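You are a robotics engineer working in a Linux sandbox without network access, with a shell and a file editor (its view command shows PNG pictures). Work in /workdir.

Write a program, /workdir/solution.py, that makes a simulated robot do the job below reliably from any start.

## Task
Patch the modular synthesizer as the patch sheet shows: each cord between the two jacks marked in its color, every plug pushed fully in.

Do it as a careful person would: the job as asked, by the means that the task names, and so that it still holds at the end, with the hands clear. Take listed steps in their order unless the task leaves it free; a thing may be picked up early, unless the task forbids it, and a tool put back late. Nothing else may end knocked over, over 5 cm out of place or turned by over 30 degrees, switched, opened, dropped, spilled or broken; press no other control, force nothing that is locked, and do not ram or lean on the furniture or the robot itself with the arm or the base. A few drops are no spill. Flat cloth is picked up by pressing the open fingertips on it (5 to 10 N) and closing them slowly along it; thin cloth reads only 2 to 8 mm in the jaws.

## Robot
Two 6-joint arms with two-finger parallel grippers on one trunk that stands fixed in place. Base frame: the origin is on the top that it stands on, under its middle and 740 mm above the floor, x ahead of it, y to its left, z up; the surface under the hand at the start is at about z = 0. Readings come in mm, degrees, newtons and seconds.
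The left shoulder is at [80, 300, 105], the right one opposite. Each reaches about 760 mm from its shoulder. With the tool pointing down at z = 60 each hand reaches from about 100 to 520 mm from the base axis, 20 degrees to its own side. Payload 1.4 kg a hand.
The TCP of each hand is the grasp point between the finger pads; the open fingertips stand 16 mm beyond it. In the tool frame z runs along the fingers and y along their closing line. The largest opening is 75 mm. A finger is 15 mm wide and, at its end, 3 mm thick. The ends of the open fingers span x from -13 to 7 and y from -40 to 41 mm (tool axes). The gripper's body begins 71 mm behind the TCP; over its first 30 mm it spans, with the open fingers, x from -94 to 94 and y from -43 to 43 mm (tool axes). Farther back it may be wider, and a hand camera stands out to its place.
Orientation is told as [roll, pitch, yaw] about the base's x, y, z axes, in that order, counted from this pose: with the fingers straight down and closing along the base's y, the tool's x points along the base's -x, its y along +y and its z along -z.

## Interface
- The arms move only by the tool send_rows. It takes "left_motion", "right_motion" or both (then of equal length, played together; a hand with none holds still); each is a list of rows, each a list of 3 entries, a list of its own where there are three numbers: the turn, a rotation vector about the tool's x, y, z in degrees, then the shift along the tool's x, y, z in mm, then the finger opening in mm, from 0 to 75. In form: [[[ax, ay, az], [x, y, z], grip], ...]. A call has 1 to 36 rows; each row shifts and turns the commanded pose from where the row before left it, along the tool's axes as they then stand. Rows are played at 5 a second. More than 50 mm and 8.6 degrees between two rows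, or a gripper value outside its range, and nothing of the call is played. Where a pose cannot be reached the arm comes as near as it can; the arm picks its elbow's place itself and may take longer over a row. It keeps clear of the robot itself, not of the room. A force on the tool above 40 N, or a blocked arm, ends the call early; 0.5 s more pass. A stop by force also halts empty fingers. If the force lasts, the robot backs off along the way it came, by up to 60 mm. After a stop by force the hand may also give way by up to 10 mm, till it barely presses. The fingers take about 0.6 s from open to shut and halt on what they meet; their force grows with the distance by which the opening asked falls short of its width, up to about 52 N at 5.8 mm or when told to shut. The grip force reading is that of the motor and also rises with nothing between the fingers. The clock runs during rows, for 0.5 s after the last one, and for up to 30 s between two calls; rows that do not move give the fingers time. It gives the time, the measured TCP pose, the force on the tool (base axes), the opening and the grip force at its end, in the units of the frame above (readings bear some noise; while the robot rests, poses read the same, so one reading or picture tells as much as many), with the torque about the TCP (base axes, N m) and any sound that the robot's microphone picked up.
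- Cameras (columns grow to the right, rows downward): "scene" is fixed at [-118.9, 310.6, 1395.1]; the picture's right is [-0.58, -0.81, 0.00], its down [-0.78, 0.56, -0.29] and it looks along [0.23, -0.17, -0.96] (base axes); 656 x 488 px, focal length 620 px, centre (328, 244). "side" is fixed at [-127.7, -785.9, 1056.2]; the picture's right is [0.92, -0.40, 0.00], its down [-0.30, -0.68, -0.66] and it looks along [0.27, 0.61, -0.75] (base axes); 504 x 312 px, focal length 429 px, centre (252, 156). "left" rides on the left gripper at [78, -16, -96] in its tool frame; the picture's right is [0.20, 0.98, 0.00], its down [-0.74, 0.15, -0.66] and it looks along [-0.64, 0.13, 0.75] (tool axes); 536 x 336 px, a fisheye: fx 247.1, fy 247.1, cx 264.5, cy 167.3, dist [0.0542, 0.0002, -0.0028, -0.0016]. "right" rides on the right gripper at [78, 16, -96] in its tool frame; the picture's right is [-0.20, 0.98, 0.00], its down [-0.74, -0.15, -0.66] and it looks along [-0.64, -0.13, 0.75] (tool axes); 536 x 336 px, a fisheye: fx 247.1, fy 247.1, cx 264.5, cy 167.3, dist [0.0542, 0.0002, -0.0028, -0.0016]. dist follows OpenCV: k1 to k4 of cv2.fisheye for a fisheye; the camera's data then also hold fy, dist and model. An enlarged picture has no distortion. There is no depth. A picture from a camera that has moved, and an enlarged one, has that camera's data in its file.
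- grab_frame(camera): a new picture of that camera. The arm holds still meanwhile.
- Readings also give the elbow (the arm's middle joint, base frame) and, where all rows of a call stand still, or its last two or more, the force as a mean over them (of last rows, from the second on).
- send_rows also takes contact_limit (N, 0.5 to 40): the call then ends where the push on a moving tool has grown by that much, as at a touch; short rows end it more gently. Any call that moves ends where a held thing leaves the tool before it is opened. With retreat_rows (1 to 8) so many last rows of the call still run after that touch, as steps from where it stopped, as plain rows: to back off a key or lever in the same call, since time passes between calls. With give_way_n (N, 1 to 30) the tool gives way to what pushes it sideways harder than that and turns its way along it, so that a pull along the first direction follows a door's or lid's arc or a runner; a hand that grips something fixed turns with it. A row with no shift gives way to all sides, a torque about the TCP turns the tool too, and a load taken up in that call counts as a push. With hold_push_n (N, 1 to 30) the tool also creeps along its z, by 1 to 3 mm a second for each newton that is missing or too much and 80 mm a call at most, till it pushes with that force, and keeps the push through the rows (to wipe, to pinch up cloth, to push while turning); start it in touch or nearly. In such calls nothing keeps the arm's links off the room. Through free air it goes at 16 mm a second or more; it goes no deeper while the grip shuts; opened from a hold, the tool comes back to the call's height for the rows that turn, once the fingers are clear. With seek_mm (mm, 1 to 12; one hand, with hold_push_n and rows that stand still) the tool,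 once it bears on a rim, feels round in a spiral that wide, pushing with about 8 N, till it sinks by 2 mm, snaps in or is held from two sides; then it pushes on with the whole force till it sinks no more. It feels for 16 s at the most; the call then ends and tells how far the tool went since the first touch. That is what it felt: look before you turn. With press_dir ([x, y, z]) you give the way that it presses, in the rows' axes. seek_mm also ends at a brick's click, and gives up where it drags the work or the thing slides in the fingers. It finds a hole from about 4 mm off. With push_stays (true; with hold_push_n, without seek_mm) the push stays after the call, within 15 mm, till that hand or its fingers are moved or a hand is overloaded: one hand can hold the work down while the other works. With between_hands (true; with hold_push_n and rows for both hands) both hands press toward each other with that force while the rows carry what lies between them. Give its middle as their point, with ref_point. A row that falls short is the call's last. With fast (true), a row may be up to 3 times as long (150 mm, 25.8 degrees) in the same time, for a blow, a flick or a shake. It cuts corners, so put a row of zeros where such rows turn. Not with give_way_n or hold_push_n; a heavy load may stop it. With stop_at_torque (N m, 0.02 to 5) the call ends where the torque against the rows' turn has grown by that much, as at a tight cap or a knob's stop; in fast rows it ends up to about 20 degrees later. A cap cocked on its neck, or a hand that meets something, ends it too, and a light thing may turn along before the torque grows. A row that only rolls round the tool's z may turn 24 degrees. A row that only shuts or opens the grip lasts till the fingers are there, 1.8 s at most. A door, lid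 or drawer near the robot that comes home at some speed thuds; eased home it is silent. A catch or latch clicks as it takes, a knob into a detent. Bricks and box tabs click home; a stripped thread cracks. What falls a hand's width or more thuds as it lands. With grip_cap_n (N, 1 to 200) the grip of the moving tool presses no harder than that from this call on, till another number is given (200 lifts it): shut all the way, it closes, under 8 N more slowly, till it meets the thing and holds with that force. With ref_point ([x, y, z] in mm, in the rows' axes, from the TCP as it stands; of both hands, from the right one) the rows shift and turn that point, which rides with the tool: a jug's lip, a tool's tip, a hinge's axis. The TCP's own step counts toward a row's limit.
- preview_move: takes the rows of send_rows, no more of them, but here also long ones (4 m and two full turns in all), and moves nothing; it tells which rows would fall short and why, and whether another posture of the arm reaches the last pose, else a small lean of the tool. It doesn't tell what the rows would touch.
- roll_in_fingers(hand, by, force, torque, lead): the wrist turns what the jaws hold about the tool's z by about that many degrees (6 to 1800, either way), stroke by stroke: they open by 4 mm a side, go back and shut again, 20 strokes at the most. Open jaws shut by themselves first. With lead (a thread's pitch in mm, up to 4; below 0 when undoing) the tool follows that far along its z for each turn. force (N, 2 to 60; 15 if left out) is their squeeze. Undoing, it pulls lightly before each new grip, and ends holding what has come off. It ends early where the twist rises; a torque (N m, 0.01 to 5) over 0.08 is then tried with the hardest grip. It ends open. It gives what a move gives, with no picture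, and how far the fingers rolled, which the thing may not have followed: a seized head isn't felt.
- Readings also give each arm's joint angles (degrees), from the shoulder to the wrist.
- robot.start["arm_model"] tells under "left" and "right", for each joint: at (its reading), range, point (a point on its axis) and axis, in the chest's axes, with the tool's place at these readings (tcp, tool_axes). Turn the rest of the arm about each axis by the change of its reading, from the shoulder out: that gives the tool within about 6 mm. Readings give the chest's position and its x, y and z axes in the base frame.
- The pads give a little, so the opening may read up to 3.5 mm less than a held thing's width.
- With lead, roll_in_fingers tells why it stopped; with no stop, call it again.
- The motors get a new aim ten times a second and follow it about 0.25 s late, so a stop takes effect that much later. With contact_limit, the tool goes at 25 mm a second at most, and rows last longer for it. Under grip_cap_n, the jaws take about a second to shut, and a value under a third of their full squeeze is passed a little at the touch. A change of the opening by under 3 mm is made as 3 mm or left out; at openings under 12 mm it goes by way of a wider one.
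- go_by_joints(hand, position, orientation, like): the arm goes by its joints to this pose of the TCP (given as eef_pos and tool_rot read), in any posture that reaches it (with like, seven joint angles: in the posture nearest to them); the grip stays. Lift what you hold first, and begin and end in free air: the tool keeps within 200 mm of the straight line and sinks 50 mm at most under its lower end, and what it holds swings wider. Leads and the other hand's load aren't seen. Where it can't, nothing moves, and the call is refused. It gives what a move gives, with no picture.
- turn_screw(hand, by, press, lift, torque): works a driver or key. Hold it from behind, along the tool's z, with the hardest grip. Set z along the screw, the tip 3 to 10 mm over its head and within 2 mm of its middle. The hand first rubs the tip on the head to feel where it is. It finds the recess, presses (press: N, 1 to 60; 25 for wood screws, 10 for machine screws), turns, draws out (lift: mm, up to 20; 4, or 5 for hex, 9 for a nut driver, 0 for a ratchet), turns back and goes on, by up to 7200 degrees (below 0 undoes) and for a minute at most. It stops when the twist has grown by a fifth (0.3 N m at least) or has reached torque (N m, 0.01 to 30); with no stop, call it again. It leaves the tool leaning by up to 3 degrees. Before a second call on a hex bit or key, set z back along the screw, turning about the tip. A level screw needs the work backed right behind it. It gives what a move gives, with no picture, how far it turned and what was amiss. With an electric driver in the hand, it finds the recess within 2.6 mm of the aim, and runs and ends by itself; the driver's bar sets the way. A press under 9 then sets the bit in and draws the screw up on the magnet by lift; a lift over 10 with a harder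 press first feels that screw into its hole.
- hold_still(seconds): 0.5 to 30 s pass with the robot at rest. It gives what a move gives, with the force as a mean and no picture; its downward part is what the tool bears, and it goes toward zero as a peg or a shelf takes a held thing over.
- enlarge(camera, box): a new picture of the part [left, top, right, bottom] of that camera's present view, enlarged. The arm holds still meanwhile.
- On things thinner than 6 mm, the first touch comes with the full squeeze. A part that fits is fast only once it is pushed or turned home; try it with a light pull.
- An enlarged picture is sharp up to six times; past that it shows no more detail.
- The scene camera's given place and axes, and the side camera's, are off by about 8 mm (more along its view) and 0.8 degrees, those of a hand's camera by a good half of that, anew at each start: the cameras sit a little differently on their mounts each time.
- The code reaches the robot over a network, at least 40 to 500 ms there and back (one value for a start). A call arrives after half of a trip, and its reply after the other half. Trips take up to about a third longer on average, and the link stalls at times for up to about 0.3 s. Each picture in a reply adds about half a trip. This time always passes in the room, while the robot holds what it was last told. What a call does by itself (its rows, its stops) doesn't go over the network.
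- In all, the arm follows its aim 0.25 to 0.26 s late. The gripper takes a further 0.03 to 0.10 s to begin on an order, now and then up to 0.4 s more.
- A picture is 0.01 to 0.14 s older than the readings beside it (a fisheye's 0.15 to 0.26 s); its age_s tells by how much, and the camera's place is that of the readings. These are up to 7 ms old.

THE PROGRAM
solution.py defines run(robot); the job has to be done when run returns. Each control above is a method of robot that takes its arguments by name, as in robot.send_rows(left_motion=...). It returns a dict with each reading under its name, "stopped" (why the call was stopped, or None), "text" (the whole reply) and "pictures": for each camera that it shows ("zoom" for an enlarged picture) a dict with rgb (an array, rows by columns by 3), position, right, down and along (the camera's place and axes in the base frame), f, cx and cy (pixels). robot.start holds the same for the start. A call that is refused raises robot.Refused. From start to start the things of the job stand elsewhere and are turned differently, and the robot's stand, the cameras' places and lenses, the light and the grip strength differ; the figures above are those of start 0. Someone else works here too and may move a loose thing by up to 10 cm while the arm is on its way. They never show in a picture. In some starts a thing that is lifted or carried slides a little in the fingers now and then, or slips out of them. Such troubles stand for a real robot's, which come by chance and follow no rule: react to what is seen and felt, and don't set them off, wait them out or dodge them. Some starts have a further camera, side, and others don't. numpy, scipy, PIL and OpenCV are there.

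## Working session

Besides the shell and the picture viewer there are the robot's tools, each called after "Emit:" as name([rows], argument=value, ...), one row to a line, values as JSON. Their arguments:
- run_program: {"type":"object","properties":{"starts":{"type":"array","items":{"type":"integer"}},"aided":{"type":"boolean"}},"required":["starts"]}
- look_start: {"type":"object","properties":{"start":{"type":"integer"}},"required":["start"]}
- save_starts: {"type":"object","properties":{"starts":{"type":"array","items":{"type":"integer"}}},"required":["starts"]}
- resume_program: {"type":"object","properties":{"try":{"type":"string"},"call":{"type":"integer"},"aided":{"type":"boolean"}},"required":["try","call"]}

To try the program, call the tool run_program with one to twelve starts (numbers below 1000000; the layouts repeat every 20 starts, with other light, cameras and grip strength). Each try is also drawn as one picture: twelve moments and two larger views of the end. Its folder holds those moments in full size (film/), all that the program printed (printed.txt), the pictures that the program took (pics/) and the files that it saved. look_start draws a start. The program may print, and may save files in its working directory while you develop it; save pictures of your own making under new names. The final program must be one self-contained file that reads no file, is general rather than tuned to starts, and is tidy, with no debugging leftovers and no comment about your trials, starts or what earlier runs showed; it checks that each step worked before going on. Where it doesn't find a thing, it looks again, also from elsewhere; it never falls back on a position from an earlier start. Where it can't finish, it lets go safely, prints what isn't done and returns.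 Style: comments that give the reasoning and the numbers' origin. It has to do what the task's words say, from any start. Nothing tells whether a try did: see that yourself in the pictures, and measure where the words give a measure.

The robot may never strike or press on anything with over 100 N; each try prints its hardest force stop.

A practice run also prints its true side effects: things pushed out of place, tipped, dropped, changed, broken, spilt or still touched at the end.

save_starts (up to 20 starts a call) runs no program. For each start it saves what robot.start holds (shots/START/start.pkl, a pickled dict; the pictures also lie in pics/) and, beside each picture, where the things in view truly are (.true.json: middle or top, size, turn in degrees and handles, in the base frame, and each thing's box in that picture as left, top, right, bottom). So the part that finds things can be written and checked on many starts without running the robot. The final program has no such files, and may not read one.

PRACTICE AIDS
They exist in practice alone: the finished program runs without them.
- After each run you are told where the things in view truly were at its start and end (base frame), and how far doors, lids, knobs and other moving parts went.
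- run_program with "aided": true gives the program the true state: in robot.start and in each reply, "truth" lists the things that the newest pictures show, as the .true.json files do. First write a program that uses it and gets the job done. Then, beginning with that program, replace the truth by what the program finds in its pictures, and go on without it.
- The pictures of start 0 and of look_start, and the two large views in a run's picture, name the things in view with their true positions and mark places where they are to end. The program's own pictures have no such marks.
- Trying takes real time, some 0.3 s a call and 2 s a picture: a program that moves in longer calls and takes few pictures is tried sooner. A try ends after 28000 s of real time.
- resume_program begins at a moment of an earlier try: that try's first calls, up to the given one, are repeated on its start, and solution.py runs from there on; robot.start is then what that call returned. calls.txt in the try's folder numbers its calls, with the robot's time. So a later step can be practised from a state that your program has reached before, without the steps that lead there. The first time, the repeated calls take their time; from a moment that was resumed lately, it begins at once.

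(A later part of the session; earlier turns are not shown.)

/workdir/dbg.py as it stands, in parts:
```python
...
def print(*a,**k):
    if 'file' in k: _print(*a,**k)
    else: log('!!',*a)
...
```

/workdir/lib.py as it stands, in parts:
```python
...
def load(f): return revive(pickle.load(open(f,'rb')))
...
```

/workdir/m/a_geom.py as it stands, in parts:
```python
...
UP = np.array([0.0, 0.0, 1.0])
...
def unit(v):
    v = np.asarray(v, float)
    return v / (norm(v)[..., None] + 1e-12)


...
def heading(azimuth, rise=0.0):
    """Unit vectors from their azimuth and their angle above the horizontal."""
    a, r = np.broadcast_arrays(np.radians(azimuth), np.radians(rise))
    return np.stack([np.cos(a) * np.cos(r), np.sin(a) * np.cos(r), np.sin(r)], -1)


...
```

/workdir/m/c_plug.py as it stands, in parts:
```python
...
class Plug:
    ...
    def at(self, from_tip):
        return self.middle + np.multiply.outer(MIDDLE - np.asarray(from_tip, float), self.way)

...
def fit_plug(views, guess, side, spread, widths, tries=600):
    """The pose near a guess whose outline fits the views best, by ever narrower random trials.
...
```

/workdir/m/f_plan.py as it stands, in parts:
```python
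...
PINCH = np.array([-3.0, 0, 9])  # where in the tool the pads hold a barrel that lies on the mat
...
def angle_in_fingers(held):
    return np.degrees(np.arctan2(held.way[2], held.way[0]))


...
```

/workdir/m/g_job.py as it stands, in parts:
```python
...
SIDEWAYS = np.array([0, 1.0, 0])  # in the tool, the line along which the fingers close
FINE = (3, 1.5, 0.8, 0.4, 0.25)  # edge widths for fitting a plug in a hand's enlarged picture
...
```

View /workdir/v/a.png

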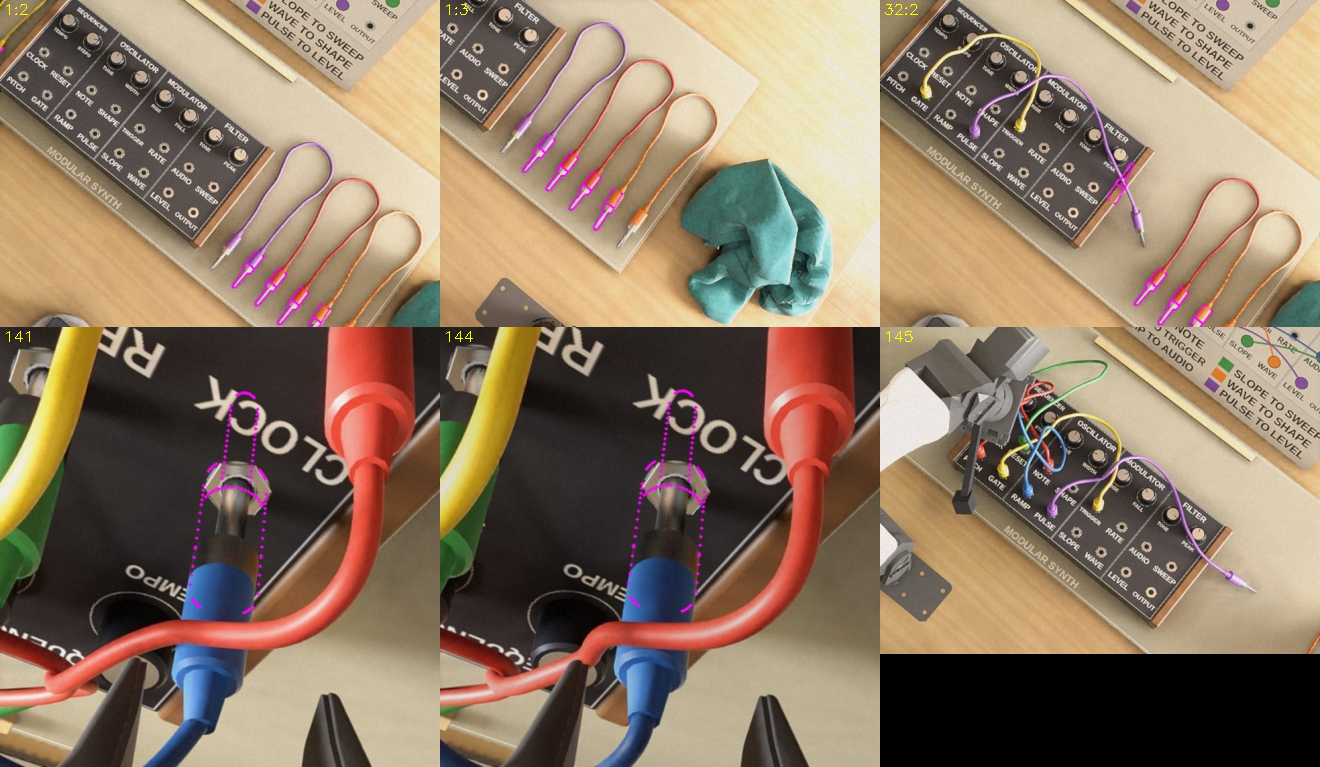

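```bash
cd /workdir; cat ev.py; cat > t7.py <<'E'
from lib import *
S=[]
for f in sorted(glob.glob('runs/021_*/k*_meas.pkl')):
    d=load(f); tr=d['tr']
    if d['guess'].colour=='purple' or tr is None: continue
    dip=90-tr['t'].get('tilt',0); R=tr['R']; w=unit(R[:,0]*[1,1,0]); w=w*np.cos(np.radians(dip))-UP*np.sin(np.radians(dip))
    S.append((f,d['views'],Plug(d['guess'].colour,(tr['l']-14*w-tr['p'])@R,w@R)))
pickle.dump([(f,dict(middle=t.middle,way=t.way,colour=t.colour)) for f,v,t in S],open('meas_truth.pkl','wb'))
n=np.array([np.sin(np.radians(66)),0,-np.cos(np.radians(66))]); w=heading(0,0)*0+np.array([np.cos(np.radians(66)),0,np.sin(np.radians(66))])
up=[s for s in S if angle_in_fingers(s[2])>55]
T=np.array([[(t.at(0)-PINCH)@n,t.at(0)[1],(t.at(0)-PINCH)@w,angle_in_fingers(t),(t.middle-PINCH)@n] for f,v,t in up]); print(len(up),len(S),'tip n,y,w,angle,midn',np.median(T,0),T.std(0)); print(np.sort(T[:,0]))
def test(name,fn):
    E=[];sc=[]
    for f,v,t in up:
        r=fn(v,t.colour); e=r.at(0)-t.at(0); E.append([e@n,e[1],e@w]); sc.append(r.score)
    E=np.array(E); print(name,'med',np.median(E,0),'sd',1.48*np.median(np.abs(E-np.median(E,0)),0),'n>3:',(np.abs(E[:,0])>3).sum(),'min s %.2f %.2f'%tuple(np.sort(sc)[:2]),np.sort(E[:,0])[[0,1,2,-3,-2,-1]])
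G=lambda c:Plug(c,np.array([-8.,0,12]),heading(0,66))
if __name__=='__main__':
  for ks in((0,),(1,),(-1,),(0,1,-1)):
    test('free %s'%(ks,),lambda v,c:fit_plug([v[k] for k in ks],G(c),SIDEWAYS,[5,1,3,.7,8],FINE,300))
    test('tight%s'%(ks,),lambda v,c:fit_plug([v[k] for k in ks],G(c),SIDEWAYS,[4,1,.5,.7,.8],FINE,300))
E
time python3 t7.py
```

```text
# offline check of the lying-plug detector against truth:  ev.py RUNGLOB [step] [show]
from lib import *
import os
def truths(d):
    T={}
    for tl in d['truth'] or []:
        for t in tl:
            if t['name'].endswith('plug'): T[(t['name'].split()[0],tuple(t['centre']))]=t
    return [(c,np.array(p),t) for (c,p),t in T.items()]
def cases(pattern,step=1):
    for run in sorted(glob.glob('/workdir/runs/'+pattern)):
        fs=sorted(glob.glob(run+'/k*_survey.pkl'))
        if not fs: continue
        d=load(fs[0]); T=truths(d)
        if not T: continue
        A=[];B=[]
        for p in d['loose']:
            c=[q for k,q,t in T if k==p.colour and norm((q-p.at(36))[:2])<35]
            if c: A.append(min(c,key=lambda q:norm(q-p.at(36)))); B.append(p.at(36))
        A,B=np.array(A)[:,:2],np.array(B)[:,:2]; off=np.median(B-A,0); ok=norm(B-A-off)<12
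        a,b=(A[ok]@[1,1j]),(B[ok]@[1,1j]); k=np.vdot(a-a.mean(),b-b.mean()); k/=abs(k)
        last=None
        for f in fs[::step]:
            d=load(f); T=[]
            for c,q,t in truths(d):
                z=(q[0]+1j*q[1]-a.mean())*k+b.mean(); T.append((c,np.array([z.real,z.imag,q[2]]),t))
            key=sorted((c,tuple((q/6).round())) for c,q,t in T)
            if key!=last: yield f,d,T
            last=key
if __name__=='__main__':
    miss=[];fp=[];n=0;t0=time.time();ns=0;errs=[];good=[];seen=set()
    for f,d,T in cases(sys.argv[1],int(sys.argv[2]) if len(sys.argv)>2 else 1):
        job=object.__new__(Job); job.panel=d['panel']; job.plan=Planner(d['panel'],[],None); job.plan.standing=d['standing']; job.empty_places=[]; ns+=1
        for c in COLOURS:
            if c=='purple': continue
            tr=[(q,t) for k,q,t in T if k==c and not(t.get('tilt',0)<20 and 55<q[2]<95)]
            key=(f.split('/')[-2],c,str(sorted(tuple((q/8).round()) for q,t in tr)))
            if key in seen: continue
            seen.add(key)
            found=job.gather(d['views'],c)
            def crop(q,ps,txt):
                v=max(d['views'],key=lambda v:-norm(v.pixel(q)-v.size/2)); im=v.rgb.copy()
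                for p in ps: dots(im,v.pixel(p.at([0,30,72])),r=1)
                u=v.pixel(q).astype(int); im=np.pad(im,((200,200),(200,200),(0,0)))[u[1]+140:u[1]+260,u[0]+140:u[0]+260]
                im=cv2.resize(im,(200,200),interpolation=cv2.INTER_CUBIC); cv2.putText(im,txt,(2,12),0,.4,(0,255,255),1); return im
            tag=f.split('start')[1][:-11]+c[0]
            for q,t in tr:
                n+=1; m=[p for p in found if norm((p.at(36)-q)[:2])<13]
                if not m: miss.append(crop(q,found,'M %s z%d t%d'%(tag,q[2],t.get('tilt',0))))
                else: good.append(m[0].score); errs.append(norm(m[0].at(36)-q))
            for p in found:
                if not any(norm((p.at(36)-q)[:2])<13 for q,t in tr): fp.append(crop(p.at(36),[p],'F %s %.2f'%(tag,p.score)))
    print(ns,'surveys',n,'plugs; missed',len(miss),'false',len(fp),'score pct',np.percentile(good,[0,5,25,50]).round(2).tolist(),'err',np.percentile(errs,[50,90,100]),'%.0fs'%(time.time()-t0))
    if miss+fp: sheetof((miss[:21]+fp[:14]),7,190)bash:  1693 Killed                     python3 t7.py

real	9m16.320s
user	0m29.340s
sys	3m28.207s
```

```bash
cd /workdir; sed -i 's/r=fn(v,t.colour); e=/r=fn(v,t.colour); [x.maps.clear() for x in v]; e=/' t7.py; time timeout 500 python3 t7.py
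```

```text
29 39 tip n,y,w,angle,midn [-5.9  0.1 51.1 64.7 -7.1] [1.5 0.5 1.8 1.7 1.8]
[-9.3 -8.4 -7.5 -7.4 -7.1 -7.1 -6.8 -6.7 -6.7 -6.6 -6.1 -6.1 -6.  -5.9 -5.9 -5.7 -5.7 -5.5 -5.5 -5.1 -5.  -4.9 -4.9 -4.1 -3.9 -3.6 -3.5 -3.1 -2.6]
free (0,) med [-1.4  0.3  0.4] sd [3.1 0.8 2. ] n>3: 8 min s 0.15 0.17 [-9.8 -6.3 -5.4  2.1  2.2  2.4]
tight(0,) med [-0.2  0.4  0.8] sd [1.5 0.7 1.2] n>3: 2 min s 0.14 0.14 [-3.1 -2.8 -2.7  1.9  2.4  3.4]
free (1,) med [-0.7 -0.   0.5] sd [2.6 0.6 1.1] n>3: 8 min s 0.22 0.22 [-7.6 -7.  -5.5  2.3  2.7  3. ]
tight(1,) med [-0.6  0.3  1.3] sd [1.6 0.7 1.3] n>3: 4 min s 0.16 0.19 [-3.7 -3.3 -3.3  2.3  2.4  3.7]
free (-1,) med [-0.1  0.1 -0. ] sd [3.3 0.9 0.8] n>3: 13 min s 0.19 0.21 [-8.7 -6.9 -5.3  3.2  3.4  3.5]
tight(-1,) med [-0.2  0.2  1. ] sd [1.5 0.8 1. ] n>3: 3 min s 0.18 0.19 [-3.5 -2.8 -2.6  2.6  3.1  3.2]
free (0, 1, -1) med [-0.3 -0.   0.4] sd [2.9 0.6 1. ] n>3: 9 min s 0.20 0.21 [-7.9 -6.5 -5.3  2.1  2.7  3.1]
tight(0, 1, -1) med [-0.4  0.3  1. ] sd [1.5 0.8 1.1] n>3: 2 min s 0.15 0.17 [-3.2 -3.  -2.9  2.5  2.7  3.7]
real	1m13.487s
user	1m9.714s
sys	0m4.052s
```

```bash
cd /workdir; time timeout 560 python3 ev.py '02[01]_start*' 2
```

```text
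92 surveys 361 plugs; missed 40 false 17 score pct [0.23, 0.25, 0.28, 0.3] err [ 1.7  3.7 17.8] 212s
real	3m32.510s
user	3m31.600s
sys	0m1.447s
```

View /workdir/v/a.png

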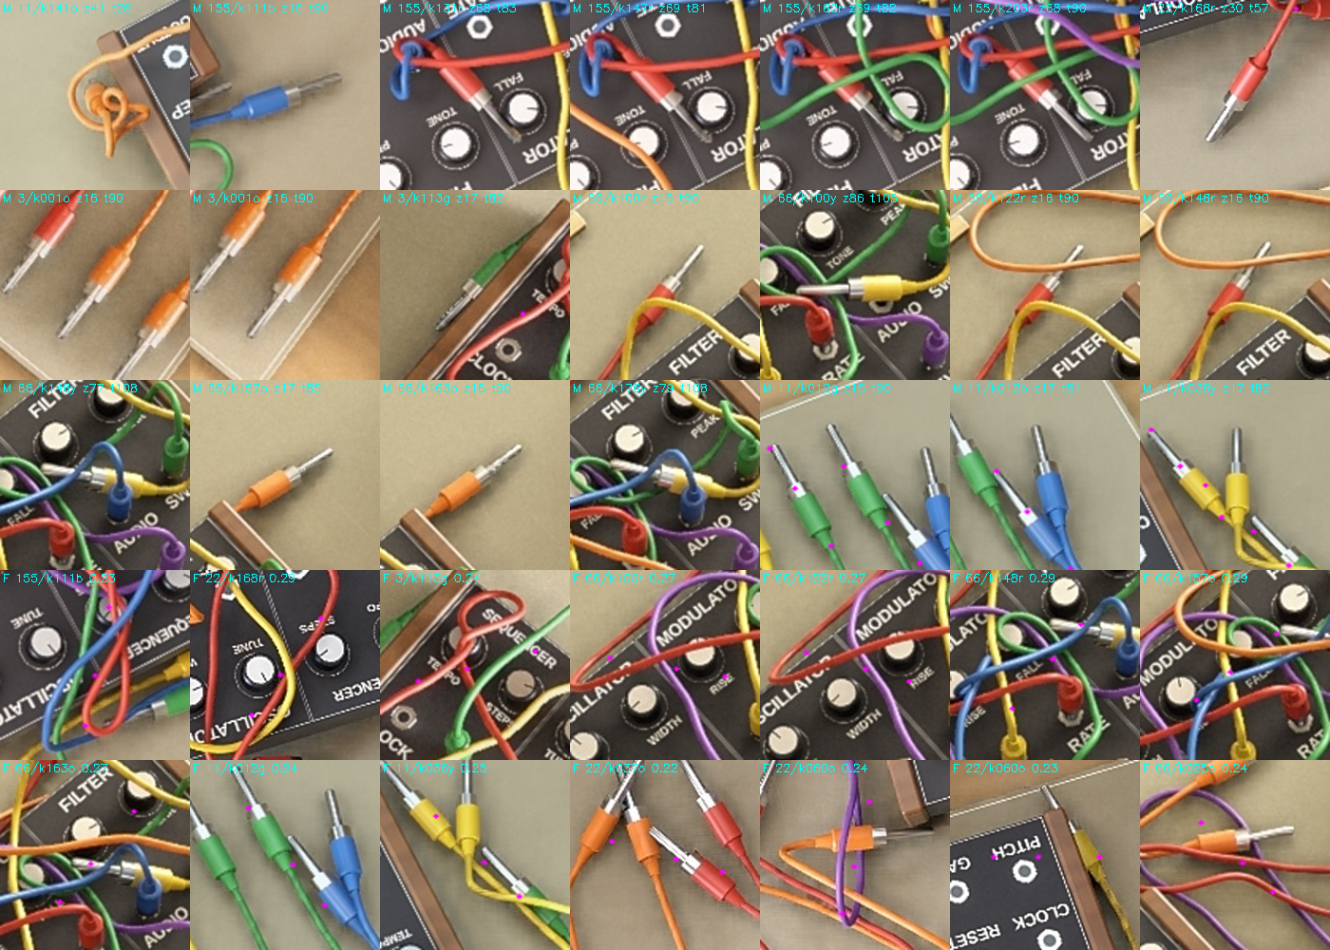

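```bash
cd /workdir; wc -l m/*.py; cat m/a_geom.py m/b_panel.py
```

```text
  164 m/a_geom.py
  176 m/b_panel.py
  200 m/c_plug.py
   48 m/d_sheet.py
  285 m/e_arm.py
  294 m/f_plan.py
  574 m/g_job.py
 1741 total
"""Patch a modular synthesizer as its patch sheet shows.

The fixed camera finds the synthesizer, the sheet and the plugs. The arms' readings are off by
centimetres, so each hand first learns its own errors from pictures of the front panel. A plug is
picked off the mat with a light pinch, swung upright between the pads against the synthesizer's
back wall, measured in the hand camera, set into its jack and pushed until it snaps home.
A plug that is too far from its jack, or lies the wrong way round, is first laid down nearer.

Lengths are in mm, angles in degrees, forces in N. "The world" is the base frame as the fixed
camera sees it.
"""
import copy
import itertools
import re
from dataclasses import dataclass

import cv2
import numpy as np
from scipy.optimize import least_squares
from scipy.spatial.transform import Rotation

UP = np.array([0.0, 0.0, 1.0])
TOOL_DOWN = np.diag([-1.0, 1.0, -1.0])  # the tool's axes at orientation [0, 0, 0]


class Trouble(Exception):
    """A step did not work; the caller looks again and tries anew."""


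class Unreachable(Trouble):
    """A pose lies outside the joints' range."""


# ---------------------------------------------------------------------------------- geometry

def norm(v):
    return np.linalg.norm(v, axis=-1)


def unit(v):
    v = np.asarray(v, float)
    return v / (norm(v)[..., None] + 1e-12)


def turn(vector):
    """Rotation matrix of a rotation vector."""
    return cv2.Rodrigues(np.radians(np.asarray(vector, float)))[0]


def turn_vector(matrix):
    return Rotation.from_matrix(matrix).as_rotvec(degrees=True)


def heading(azimuth, rise=0.0):
    """Unit vectors from their azimuth and their angle above the horizontal."""
    a, r = np.broadcast_arrays(np.radians(azimuth), np.radians(rise))
    return np.stack([np.cos(a) * np.cos(r), np.sin(a) * np.cos(r), np.sin(r)], -1)


def azimuth_of(v):
    return np.degrees(np.arctan2(v[1], v[0]))


def wrapped(angle):
    return (angle + 180) % 360 - 180


def to_segment(points, a, b):
    """Distance of points from the segment a-b."""
    t = np.clip((points - a) @ (b - a) / ((b - a) @ (b - a) + 1e-9), 0, 1)
    return norm(points - a - t[..., None] * (b - a))


def to_box(points, low, high):
    """Distance of points from a box, negative inside."""
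    d = np.maximum(np.subtract(low, points), points - high)
    return norm(np.maximum(d, 0)) + np.minimum(d.max(-1), 0)


def grid(x0, x1, y0, y1, z, per_mm):
    """Points of a level rectangle, laid out like a picture from above: x up, y to the left."""
    x, y = np.meshgrid(x1 - np.arange((x1 - x0) * per_mm) / per_mm,
                       y1 - np.arange((y1 - y0) * per_mm) / per_mm, indexing='ij')
    return np.stack([x, y, np.full_like(x, z)], -1)


def fine_peak(score, row, column):
    """(column, row) of a peak to a fraction of a pixel, by a parabola through its neighbours."""
    def shift(left, middle, right):
        return 0.5 * (left - right) / min(left - 2 * middle + right, -1e-9)
    return np.array([column + shift(*score[row, column - 1:column + 2]),
                     row + shift(*score[row - 1:row + 2, column])])


class View:
    """A picture with the camera that took it; the columns of R are right, down and along."""

    def __init__(self, picture):
        self.rgb = picture['rgb']
        self.p = np.array(picture['position'], float)
        axes = np.stack([picture['right'], picture['down'], picture['along']], 1)
        self.R = Rotation.from_matrix(axes).as_matrix()
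        self.f = picture['f']
        self.centre = np.array([picture['cx'], picture['cy']])
        self.fisheye = np.array(picture['dist']) if picture.get('model') == 'fisheye' else None
        self.size = np.array(self.rgb.shape[1::-1])
        self.maps = {}  # what has been worked out from the picture

    def placed(self, p, R):
        view = copy.copy(self)
        view.p, view.R = p, R
        return view

    def moved(self, change):
        """The same picture with the camera shifted by change[:3] and turned by change[3:]."""
        return self.placed(self.p + change[:3], turn(change[3:6]) @ self.R)

    def _bent(self, angle):
        return angle * np.polyval(np.r_[self.fisheye[::-1], 1], angle * angle)

    def pixel(self, points):
        d = (np.asarray(points, float) - self.p) @ self.R
        if self.fisheye is None:
            return self.centre + self.f * d[..., :2] / np.maximum(d[..., 2:], 1e-3)
        r = norm(d[..., :2]) + 1e-9
        angle = np.minimum(np.arctan2(r, d[..., 2]), 1.6)
        return self.centre + self.f * d[..., :2] * (self._bent(angle) / r)[..., None]

    def ray(self, pixels):
        m = (np.asarray(pixels, float) - self.centre) / self.f
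        if self.fisheye is None:
            return np.concatenate([m, np.ones_like(m[..., :1])], -1) @ self.R.T
        r, table = norm(m)[..., None] + 1e-9, np.linspace(0, 1.6, 400)
        angle = np.interp(r, self._bent(table), table)
        return np.concatenate([m * np.sin(angle) / r, np.cos(angle)], -1) @ self.R.T

    def at_height(self, pixels, z):
        d = self.ray(pixels)
        return self.p + d * ((z - self.p[2]) / np.minimum(d[..., 2], -1e-3))[..., None]

    def sees(self, points, margin=0):
        uv = self.pixel(points)
        return ((uv > margin) & (uv < self.size - 1 - margin)).all(-1)

    def sample(self, image, points):
        """What an image of this view holds where the points (rows by columns by 3) appear."""
        uv = self.pixel(points).astype(np.float32)
        return cv2.remap(image, uv[..., 0], uv[..., 1], cv2.INTER_LINEAR)

    def box_round(self, point, radius, square):
        """A box for enlarge that shows so many mm to each side of the point, if it can."""
        half = np.full(2, self.f * radius / norm(point - self.p))
        if not square:
            half[0] *= self.size[0] / self.size[1]
        half = half * min(1, (self.size / 2 / half).min())
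        middle = np.clip(self.pixel(point), half, self.size - half)
        return [int(v) for v in np.r_[middle - half, middle + half]]

    @property
    def whiteness(self):
        """The weakest colour channel: print and metal are bright in it, coloured cords dark."""
        return self.rgb.min(2).astype(np.float32)


# ------------------------------------------------------------------------------ the synthesizer
# Measured in pictures. The panel's frame has its origin on the panel in the middle of the front
# row of jacks, x toward the back and y to the left.

MAT_TOP, PANEL_TOP = 9.0, 61.0
JACKS = np.array([[46.0 * row, 154.0 - 44 * column, 0.5] for row in (0, 1) for column in range(8)])
KNOBS = np.array([[102.0, 154.0 - 44 * column, 0] for column in range(8)])
KNOB_RADIUS, KNOB_HEIGHT = 11.0, 17.0
FRONT_WALL, BACK_WALL, HALF_WIDTH = -31.0, 139.0, 191.0  # the width with the wooden cheeks
MAT_FRONT, MAT_BACK, MAT_HALF_WIDTH = -75.0, 260.0, 455.0


def jack_name(jack):
    return f"{('front', 'back')[jack // 8]} jack {jack % 8 + 1}"


def rough_panel(view):
    """Origin and yaw of the dark panel amid its light mat, to a centimetre or two."""
    per_mm, best = 0.25, (-np.inf, None, None)
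    shape = grid(FRONT_WALL - 36, BACK_WALL + 28, -220, 220, 0, per_mm)
    inside = to_box(shape, [FRONT_WALL - 6, -184, -1], [BACK_WALL, 184, 1]) < 0
    weights = (~inside / (~inside).sum() - inside / inside.sum()).astype(np.float32)
    ground = np.log(cv2.medianBlur(view.rgb.max(2), 11) + 10.0).astype(np.float32)  # without print
    for yaw in range(-40, 41, 4):
        points = grid(40, 720, -700, 700, PANEL_TOP, per_mm) @ turn(yaw * UP).T
        image = np.where(view.sees(points), view.sample(ground, points), np.median(ground))
        _, top, _, (column, row) = cv2.minMaxLoc(cv2.matchTemplate(image, weights, cv2.TM_CCORR))
        if top > best[0]:
            best = top, points[row, column] - turn(yaw * UP) @ shape[0, 0], yaw
    return best[1:]


def nut_map(view, points, per_mm):
    """How much each of these points looks like the middle of a jack's bright nut."""
    n = int(9 * per_mm)
    r = np.hypot(*np.mgrid[-n:n + 1, -n:n + 1]) / per_mm
    ring = cv2.GaussianBlur(((r > 3.5) & (r < 6.6)).astype(np.float32), (0, 0), 0.8)
    image = cv2.copyMakeBorder(view.sample(view.whiteness, points), n, n, n, n,
                               cv2.BORDER_REPLICATE)
    return cv2.matchTemplate(image, ring, cv2.TM_CCOEFF_NORMED) * view.sees(points, 15)


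class Panel:
    """Where the panel is, how it looks, and from that where any camera is that sees it."""

    PER_MM = 3.0
    # Patches with print in them: both halves of each jack's label, and each knob's label.
    MARKS = np.array([[x, y + side, 0] for x in (-15.5, 30.5) for y in JACKS[:8, 1]
                      for side in (-8, 8)] + [[83, y, 0] for y in JACKS[:8, 1]])

    def __init__(self, views, origin, yaw):
        """From enlarged views of the fixed camera and a rough pose."""
        self.o, self.R = origin, turn(yaw * UP)
        nuts = self._nuts(views)

        def misfit(x):
            jacks = JACKS @ turn(x[8] * UP).T + [x[6], x[7], 0]
            errors = [views[k].moved(x).pixel(self.world(jacks[j])) - uv for k, j, uv in nuts]
            # The camera's own errors are about 8 mm and 0.8 degrees, mostly along its view.
            return np.r_[np.ravel(errors) / 0.3, x[:6] / [5, 5, 10, 0.5, 0.5, 0.5]]

        fit = least_squares(misfit, np.zeros(9), loss='soft_l1')
        if len({j for _, j, _ in nuts}) < 13 or np.median(np.abs(fit.fun)) > 3:
            raise Trouble('the jacks were not found')
        self.o, self.R = self.world([fit.x[6], fit.x[7], 0]), self.R @ turn(fit.x[8] * UP)
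        self.camera_error = fit.x[:6]
        points = self.world(grid(-40, 145, -185, 185, 0, self.PER_MM))
        views = [view.moved(self.camera_error) for view in views]
        weights = [cv2.distanceTransform(view.sees(points, 2).astype(np.uint8), cv2.DIST_L2, 3)
                   .clip(1e-6, 60) for view in views]
        self.texture = np.average([view.sample(view.whiteness, points) for view in views],
                                  0, weights).astype(np.float32)

    def _nuts(self, views):
        """(view, jack, pixel) for each nut seen, numbered by the grid that fits most of them."""
        points = grid(-70, 120, -230, 230, JACKS[0, 2], 2)
        seen = []
        for k, view in enumerate(views):
            score = nut_map(view, self.world(points), 2)
            peaks = (score == cv2.dilate(score, np.ones((31, 31)))) & (score > 0.5)
            for row, column in np.argwhere(peaks[1:-1, 1:-1]) + 1:
                seen.append((k, points[0, 0] - np.r_[fine_peak(score, row, column)[::-1], 0] / 2))
        if len(seen) < 13:
            raise Trouble('the jacks were not found')
        places = np.array([place for _, place in seen])
        grids = (place + (JACKS - jack) @ turn(yaw * UP).T for place in places for jack in JACKS
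                 if norm(place - jack) < 65 for yaw in np.arange(-6, 7, 1.5))
        best = min(grids, key=lambda g: norm(places[:, None] - g).min(0).clip(0, 6).sum())
        return [(k, norm(best - place).argmin(), views[k].pixel(self.world(place)))
                for k, place in seen if norm(best - place).min() < 6]

    def world(self, points):
        return np.asarray(points, float) @ self.R.T + self.o

    def local(self, points):
        return (np.asarray(points, float) - self.o) @ self.R

    def beside(self, points):
        """How far points lie outside the case's outline as seen from above."""
        return to_box(self.local(points)[..., :2], [FRONT_WALL, -HALF_WIDTH],
                      [BACK_WALL, HALF_WIDTH])

    def distance(self, points):
        """Of points from the case, its cheeks and its knobs."""
        on = self.local(points)
        case = to_box(on, [FRONT_WALL, -HALF_WIDTH, -PANEL_TOP], [BACK_WALL, HALF_WIDTH, 1])
        cheeks = to_box(np.stack([on[..., 0], np.abs(on[..., 1]), on[..., 2]], -1),
                        [FRONT_WALL - 2, HALF_WIDTH - 14, -PANEL_TOP], [BACK_WALL + 2, HALF_WIDTH, 4])
        knobs = np.maximum(norm(on[..., None, :2] - KNOBS[:, :2]).min(-1) - KNOB_RADIUS,
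                           on[..., 2] - KNOB_HEIGHT)
        return np.min([case, cheeks, knobs], 0)

    def _drawn(self, view):
        """The panel as this camera should see it."""
        width, height = view.size
        pixels = np.stack(np.meshgrid(np.arange(2 * width), np.arange(2 * height)), -1) / 2 - 0.25
        on = self.local(view.at_height(pixels, self.o[2])).astype(np.float32)
        image = cv2.remap(self.texture, (185 - on[..., 1]) * self.PER_MM,
                          (145 - on[..., 0]) * self.PER_MM, cv2.INTER_LINEAR)
        image = cv2.resize(image, (int(width), int(height)), interpolation=cv2.INTER_AREA)
        return cv2.GaussianBlur(image, (0, 0), 0.6)

    def _matches(self, view, reach):
        """Marks and the pixels at which they are seen, sought within reach pixels."""
        drawn, image = self._drawn(view), view.whiteness
        if reach > 8:
            drawn, image = (cv2.GaussianBlur(i, (0, 0), 1.0) for i in (drawn, image))
        half = (8, 16) if reach > 20 else (6, 11)
        corners = np.array([[a * half[0], b * half[1], 0] for a in (-1, 1) for b in (-1, 1)])
        points, pixels = [], []
        for mark in self.MARKS:
            uv = view.pixel(self.world(mark + corners))
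            if not view.sees(self.world(mark + corners), 1).all() or \
                    cv2.contourArea(cv2.convexHull(uv.astype(np.float32))) < 90:
                continue
            (u0, v0), (u1, v1) = uv.min(0).astype(int), uv.max(0).astype(int) + 2
            left, top = max(u0 - reach, 0), max(v0 - reach, 0)
            score = cv2.matchTemplate(image[top:v1 + reach, left:u1 + reach],
                                      drawn[v0:v1, u0:u1], cv2.TM_CCOEFF_NORMED)
            _, best, _, (column, row) = cv2.minMaxLoc(score)
            if best > 0.6 and 0 < row < len(score) - 1 and 0 < column < len(score[0]) - 1:
                points.append(self.world(mark))
                pixels.append(view.pixel(points[-1]) + fine_peak(score, row, column)
                              + [left - u0, top - v0])
        return np.array(points), np.array(pixels)

    def locate(self, view, coarse):
        """The view with its camera where it truly was, or None."""
        change, rng = np.zeros(6), np.random.default_rng(0)
        for reach in (70, 14, 4, 3)[0 if coarse else 1:]:
            points, pixels = self._matches(view.moved(change), reach)
            if len(points) < 6:
                return None

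            def errors(x):
                return view.moved(x).pixel(points) - pixels

            if reach > 8:
                # A wide search also finds wrong labels: keep the largest set that agrees.
                now = errors(change)
                slope = np.stack([errors(change + d) - now for d in np.eye(6)], -1)
                agreeing = []
                for _ in range(200):
                    k = rng.choice(len(points), 3, replace=False)
                    A = np.vstack([slope[k].reshape(6, 6), np.diag([.1, .1, .1, .4, .4, .4])])
                    step = np.linalg.lstsq(A, np.r_[now[k].ravel(), np.zeros(6)], rcond=None)[0]
                    agreeing.append(norm(now - slope @ step) < 2 + reach / 20)
                keep = max(agreeing, key=np.sum)
                points, pixels = points[keep], pixels[keep]
            change = least_squares(lambda x: np.r_[errors(x).ravel(), x[:3] / 30, x[3:] / 8],
                                   change, loss='soft_l1', f_scale=0.4).x
        # Marks along a single line would leave the camera free to swing round it.
        good = self.local(points[norm(errors(change)) < 0.6])
        return view.moved(change) if len(good) >= 8 and good[:, :2].std(0).min() > 12 else None
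```

```bash
cd /workdir; cat m/c_plug.py m/d_sheet.py
```

```text
# ------------------------------------------------------------------------------------ the plugs
# A quarter-inch plug, measured from its tip: the shaft, a metal collar, the coloured barrel and
# a tapered strain relief. Collar and barrel are equally thick.

COLLAR, BARREL, MIDDLE, RELIEF, PLUG_END = 30.0, 38.5, 50.0, 61.0, 72.0
SHAFT_RADIUS, BARREL_RADIUS = 3.175, 7.0
# Each colour's range of hue, and the saturation that the beige mat itself shows in that range.
COLOURS = {'red': (-15, 11, 0.1), 'orange': (19, 35, 0.3), 'yellow': (42, 66, 0.25),
           'green': (90, 155, 0.1), 'blue': (200, 240, 0.1), 'purple': (255, 310, 0.1)}


def colourfulness(rgb, colour):
    """How strongly each pixel shows this colour, from 0 to about 0.7."""
    low, high, floor = COLOURS[colour]
    hue, saturation, value = cv2.split(cv2.cvtColor(rgb.astype(np.float32), cv2.COLOR_RGB2HSV))
    beyond = np.abs(wrapped(hue - (low + high) / 2)) - (high - low) / 2
    saturation = saturation * value / (value + 12)  # the hue of a nearly black pixel is noise
    return np.clip(1 - beyond / 6, 0, 1) * np.maximum(saturation - floor, 0)


def tint_of(view, colour):
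    if colour not in view.maps:
        view.maps[colour] = colourfulness(view.rgb, colour)
    return view.maps[colour]


@dataclass
class Plug:
    colour: str
    middle: np.ndarray  # of the barrel
    way: np.ndarray  # unit vector toward the tip
    score: float = 0.0

    def at(self, from_tip):
        return self.middle + np.multiply.outer(MIDDLE - np.asarray(from_tip, float), self.way)

    def seen_from(self, p, R):
        return Plug(self.colour, (self.middle - p) @ R, self.way @ R, self.score)

    def carried_by(self, p, R):
        return Plug(self.colour, p + R @ self.middle, R @ self.way, self.score)


def outline():
    """The plug's edges in pieces of five points, and whether each piece bounds the colour.

    A point is: distance from the tip, offset to the side, offset toward the camera, the same for
    an end face (whose far rim is the outline if it is turned to the camera), offset along the
    picture of the axis; then the outward direction, as to the side and along the axis.
    """
    pieces, t = [], np.linspace(0, 1, 5)

    def add(coloured, *columns):
        pieces.append((np.stack(np.broadcast_arrays(*columns), -1), coloured))

    for side in (-1, 1):
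        for start in (3, 12, 21):
            add(False, start + 7 * t, side * SHAFT_RADIUS, 0, 0, 0, side, 0)
        add(False, COLLAR + 1 + 6 * t, side * BARREL_RADIUS, 0, 0, 0, side, 0)
        for start in (BARREL + 1, MIDDLE):
            add(True, start + 10 * t, side * BARREL_RADIUS, 0, 0, 0, side, 0)
        angle = side * np.radians(40 * t)
        add(False, SHAFT_RADIUS, SHAFT_RADIUS * np.sin(angle), 0, 0, SHAFT_RADIUS * np.cos(angle),
            np.sin(angle), np.cos(angle))
        for start in (5, 35):
            angle = side * np.radians(start + 25 * t)
            add(True, BARREL, BARREL_RADIUS * np.sin(angle), BARREL_RADIUS * np.cos(angle),
                0, 0, 0, 1)
        angle = side * np.radians(42 + 22 * t)
        across, depth = BARREL_RADIUS * np.sin(angle), BARREL_RADIUS * np.cos(angle)
        add(False, COLLAR, across, 0, depth, 0, 0, 1)
        add(True, RELIEF, across, 0, -depth, 0, 0, -1)
    return np.concatenate([p for p, _ in pieces]), np.array([c for _, c in pieces])


OUTLINE, COLOURED = outline()


def outline_points(view, middles, ways):
    """The outline's points and outward directions for many poses of a plug."""
    sight = unit(middles - view.p)
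    facing = np.sum(sight * ways, -1, keepdims=True)
    side = unit(np.cross(ways, sight))
    near, along = unit(facing * ways - sight), unit(ways - facing * sight)
    directions = np.stack([ways, side, near, near * np.sign(facing), along], 1)
    offsets = np.c_[MIDDLE - OUTLINE[:, 0], OUTLINE[:, 1:5]]
    return middles[:, None] + offsets @ directions, OUTLINE[:, 5:] @ np.stack([side, along], 1)


def edge_strengths(view, colour, middles, ways, width):
    """For many poses, the contrast across each piece of the outline, width mm to either side."""
    blur = round(max(0.6, 0.6 * width * view.f / norm(middles[0] - view.p)), 1)
    if blur not in view.maps:
        # The logarithm makes an edge in the gripper's shadow count as much as one in the light.
        view.maps[blur] = cv2.GaussianBlur(np.log(view.rgb + np.float32(20)) / 3, (0, 0), blur)
    if (colour, blur) not in view.maps:
        view.maps[colour, blur] = cv2.GaussianBlur(tint_of(view, colour), (0, 0), blur)
    points, outward = outline_points(view, middles, ways)
    inside, outside = points - width * outward, points + width * outward
    step = np.dstack([view.sample(layer, inside) - view.sample(layer, outside)
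                      for layer in (view.maps[colour, blur], view.maps[blur])])
    step = step * (view.sees(inside) & view.sees(outside))[..., None]
    step = step.reshape(len(middles), -1, 5, 4).mean(2)
    return np.where(COLOURED, step[..., 0], norm(step[..., 1:]))


def outline_score(strengths, metal):
    """Roots keep a single strong edge from outvoting many weak ones."""
    roots = np.sign(strengths) * np.sqrt(np.abs(strengths) + 0.01) - 0.1
    return np.average(roots, -1, np.where(COLOURED, 1, metal))


def fit_plug(views, guess, side, spread, widths, tries=600):
    """The pose near a guess whose outline fits the views best, by ever narrower random trials.

    spread is how far the guess may be off: in mm along the plug, toward side and across both,
    then in degrees toward side and across. widths go from coarse to fine.
    """
    side = unit(side - guess.way * (side @ guess.way))
    frame = np.array([guess.way, side, np.cross(guess.way, side)])
    rng, spread = np.random.default_rng(0), np.array(spread, float)
    mean, scatter = np.zeros(5), np.eye(5)
    for width in np.repeat(widths, 3):
        trials = rng.multivariate_normal(mean, scatter, tries)
        x = trials * spread
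        middles, ways = guess.middle + x[:, :3] @ frame, heading(x[:, 3], x[:, 4]) @ frame
        # At a coarse width the shaft's reflections would mislead, so the colour leads there.
        scores = np.mean([outline_score(edge_strengths(view, guess.colour, middles, ways, width),
                                        0.4 if width > 1 else 1.0) for view in views], 0)
        order = np.argsort(0.004 * (trials ** 2).sum(1) - scores)[:tries // 10]
        mean = trials[order[:tries // 30]].mean(0)
        scatter = 1.5 * np.cov(trials[order].T) + np.diag(np.minimum(
            0.25 * width * np.array([1, 1, 1, 2, 2]) / spread, 0.5) ** 2)
    best = order[:tries // 30]
    return Plug(guess.colour, middles[best].mean(0), unit(ways[best].mean(0)), scores[order[0]])


def colouring(view, colour, middles, ways):
    """For many poses, how well the colour fills the barrel and stops at the metal.

    A plug gets up to 0.5, while a cord, a wooden edge or a plug taken the wrong way gets 0 or less.
    """
    sides = unit(np.cross(ways, middles - view.p))

    def tints(start, end, half_width):
        places = np.array([(MIDDLE - along, across) for along in np.linspace(start, end, 6)
                           for across in np.linspace(-half_width, half_width, 5)])
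        return view.sample(tint_of(view, colour),
                           middles[:, None] + places @ np.stack([ways, sides], 1))

    # A highlight may blank a third of the barrel's width.
    low, high = np.percentile(tints(BARREL + 4, RELIEF - 3, 5), [40, 85], 1)
    metal = np.median(np.c_[tints(10, COLLAR - 4, 1.5), tints(COLLAR, BARREL - 6, 4)], 1)
    return np.minimum((low - 2 * metal) / (high + 0.02), 0.5)


def is_seen(view, plug):
    """Whether a fitted plug is real: its outline fits, and its colour is in the right place."""
    filled = colouring(view, plug.colour, plug.middle[None], plug.way[None])[0]
    return plug.score > 0.17 and filled > 0.15 and view.sees(plug.at([12, 62])).all()


def lying_plugs(view, colour, panel):
    """Plugs of a colour that lie in a view of the mat, however they are turned."""
    per_mm = view.f / norm(view.at_height(view.size / 2, MAT_TOP) - view.p)
    # A barrel is a spot of colour that is wider than the cord and narrower than the table.
    disc = cv2.getStructuringElement(cv2.MORPH_ELLIPSE, (int(3 * per_mm) * 2 + 1,) * 2)
    spots = cv2.morphologyEx(tint_of(view, colour), cv2.MORPH_OPEN, disc)
    spots = cv2.GaussianBlur(spots, (0, 0), 4 * per_mm)
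    spots -= cv2.GaussianBlur(spots, (0, 0), 12 * per_mm)
    peaks = np.argwhere((spots == cv2.dilate(spots, disc, iterations=3)) & (spots > 0.01))
    along, across, azimuth = np.mgrid[-2:7:4, -3:4:3, 0:360:10].reshape(3, -1)
    ways, guesses = heading(azimuth), []
    shifts = along[:, None] * ways + across[:, None] * heading(azimuth + 90)
    for row, column in sorted(peaks, key=lambda peak: -spots[tuple(peak)])[:25]:
        on_top, on_mat = (view.at_height([column, row], z + BARREL_RADIUS)
                          for z in (PANEL_TOP, MAT_TOP))
        if panel.local(on_mat)[0] > MAT_BACK + 30:  # the sheet has coloured spots too
            continue
        # Near the case's edge a spot may be on top of it or down beside it.
        inside = -panel.beside(on_top)
        for spot in [on_top] * int(inside > -2) + [on_mat] * int(inside < 8):
            middles = spot + shifts
            scores = outline_score(edge_strengths(view, colour, middles, ways, 2.5), 0.7) \
                + 0.1 * colouring(view, colour, middles, ways).clip(-1)
            best = scores.argmax()
            guesses += [Plug(colour, middles[best], ways[best], scores[best])]
    found = [fit_plug([view], guess, np.cross(UP, guess.way), [3, 2, 1, 10, 10], (2, 1), 150)
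             for guess in sorted(guesses, key=lambda plug: -plug.score)[:6] if guess.score > 0.15]
    return [plug for plug in found if plug.score > 0.22 and is_seen(view, plug)]


def drawn_back(view, plug):
    """How far the barrel is seen behind this pose, along its axis; None if it isn't seen."""
    shifts = np.arange(-8, 26, 0.25)
    scores = outline_score(edge_strengths(view, plug.colour, plug.at(MIDDLE + shifts),
                                          np.tile(plug.way, (len(shifts), 1)), 0.8), 0.0)
    return shifts[scores.argmax()] if scores.max() > 0.12 else None


# ------------------------------------------------------------------------------------ the sheet
# It leans back by 30 degrees behind the mat and draws the sixteen jacks as the panel has them:
# a coloured disc where a plug belongs, else a small dark dot. Places as measured on it, from the
# middle of the front row's drawing, with their heights over the table.

SHEET_DOTS = np.array([[25.0 * row, 168.0 - 48 * column, 103.0 + 43 * row]
                       for row in (0, 1) for column in range(8)])


def read_sheet(view, panel):
    """{colour: [jack, jack]} and where the sheet stands, or None if this view doesn't tell."""
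    per_mm = view.f / norm(panel.world([370, 0, 60]) - view.p)
    image = view.rgb.astype(np.float32)
    paper = cv2.morphologyEx(image, cv2.MORPH_CLOSE, np.ones((int(24 * per_mm) | 1,) * 2))
    ink = (1 - (image / (paper + 1)).min(2)) * (paper.min(2) > 0.6 * paper.max(2))
    spots = cv2.GaussianBlur(ink, (0, 0), 2.5 * per_mm) - cv2.GaussianBlur(ink, (0, 0), 9 * per_mm)

    def search(xs, ys, yaws):
        shifts = np.array([[x, y, -PANEL_TOP] for x in xs for y in ys])
        best = -np.inf, None, None
        for yaw in yaws:
            dots = panel.world(shifts[:, None] + SHEET_DOTS @ turn(yaw * UP).T)
            # Every dot has to be there, so a strong one doesn't make up for a missing one.
            score = np.tanh(view.sample(spots, dots) / 0.2).mean(1)
            if score.max() > best[0]:
                best = score.max(), (*shifts[score.argmax(), :2], yaw), dots[score.argmax()]
        return best

    _, (x, y, yaw), _ = search(np.arange(280, 500, 4), np.arange(-260, 260, 4), range(-30, 31, 2))
    near = np.arange(-4, 4.1, 1)
    score, _, dots = search(x + near, y + near, yaw + near / 3)
    if score < 0.6 or not view.sees(dots, 3).all():
        return None
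    # Within 4 mm of a dot's middle a disc is all colour, while a line drawn across is not.
    on_sheet = np.array([unit(dots[0] - dots[1]), unit(dots[8] - dots[0])])
    patches = dots[:, None] + np.mgrid[-4:5, -4:5].reshape(2, -1).T @ on_sheet
    tints = np.array([np.median(view.sample(tint_of(view, colour), patches), 1)
                      for colour in COLOURS])
    patch = {}
    for jack in np.flatnonzero(tints.max(0) > 0.1):
        patch.setdefault(list(COLOURS)[tints[:, jack].argmax()], []).append(int(jack))
    unused = np.delete(view.sample(image.max(2) / (paper.max(2) + 1), patches).min(1),
                       sum(patch.values(), []))
    if not patch or any(len(jacks) != 2 for jacks in patch.values()) or (unused > 0.6).any():
        return None
    return patch, dots
```

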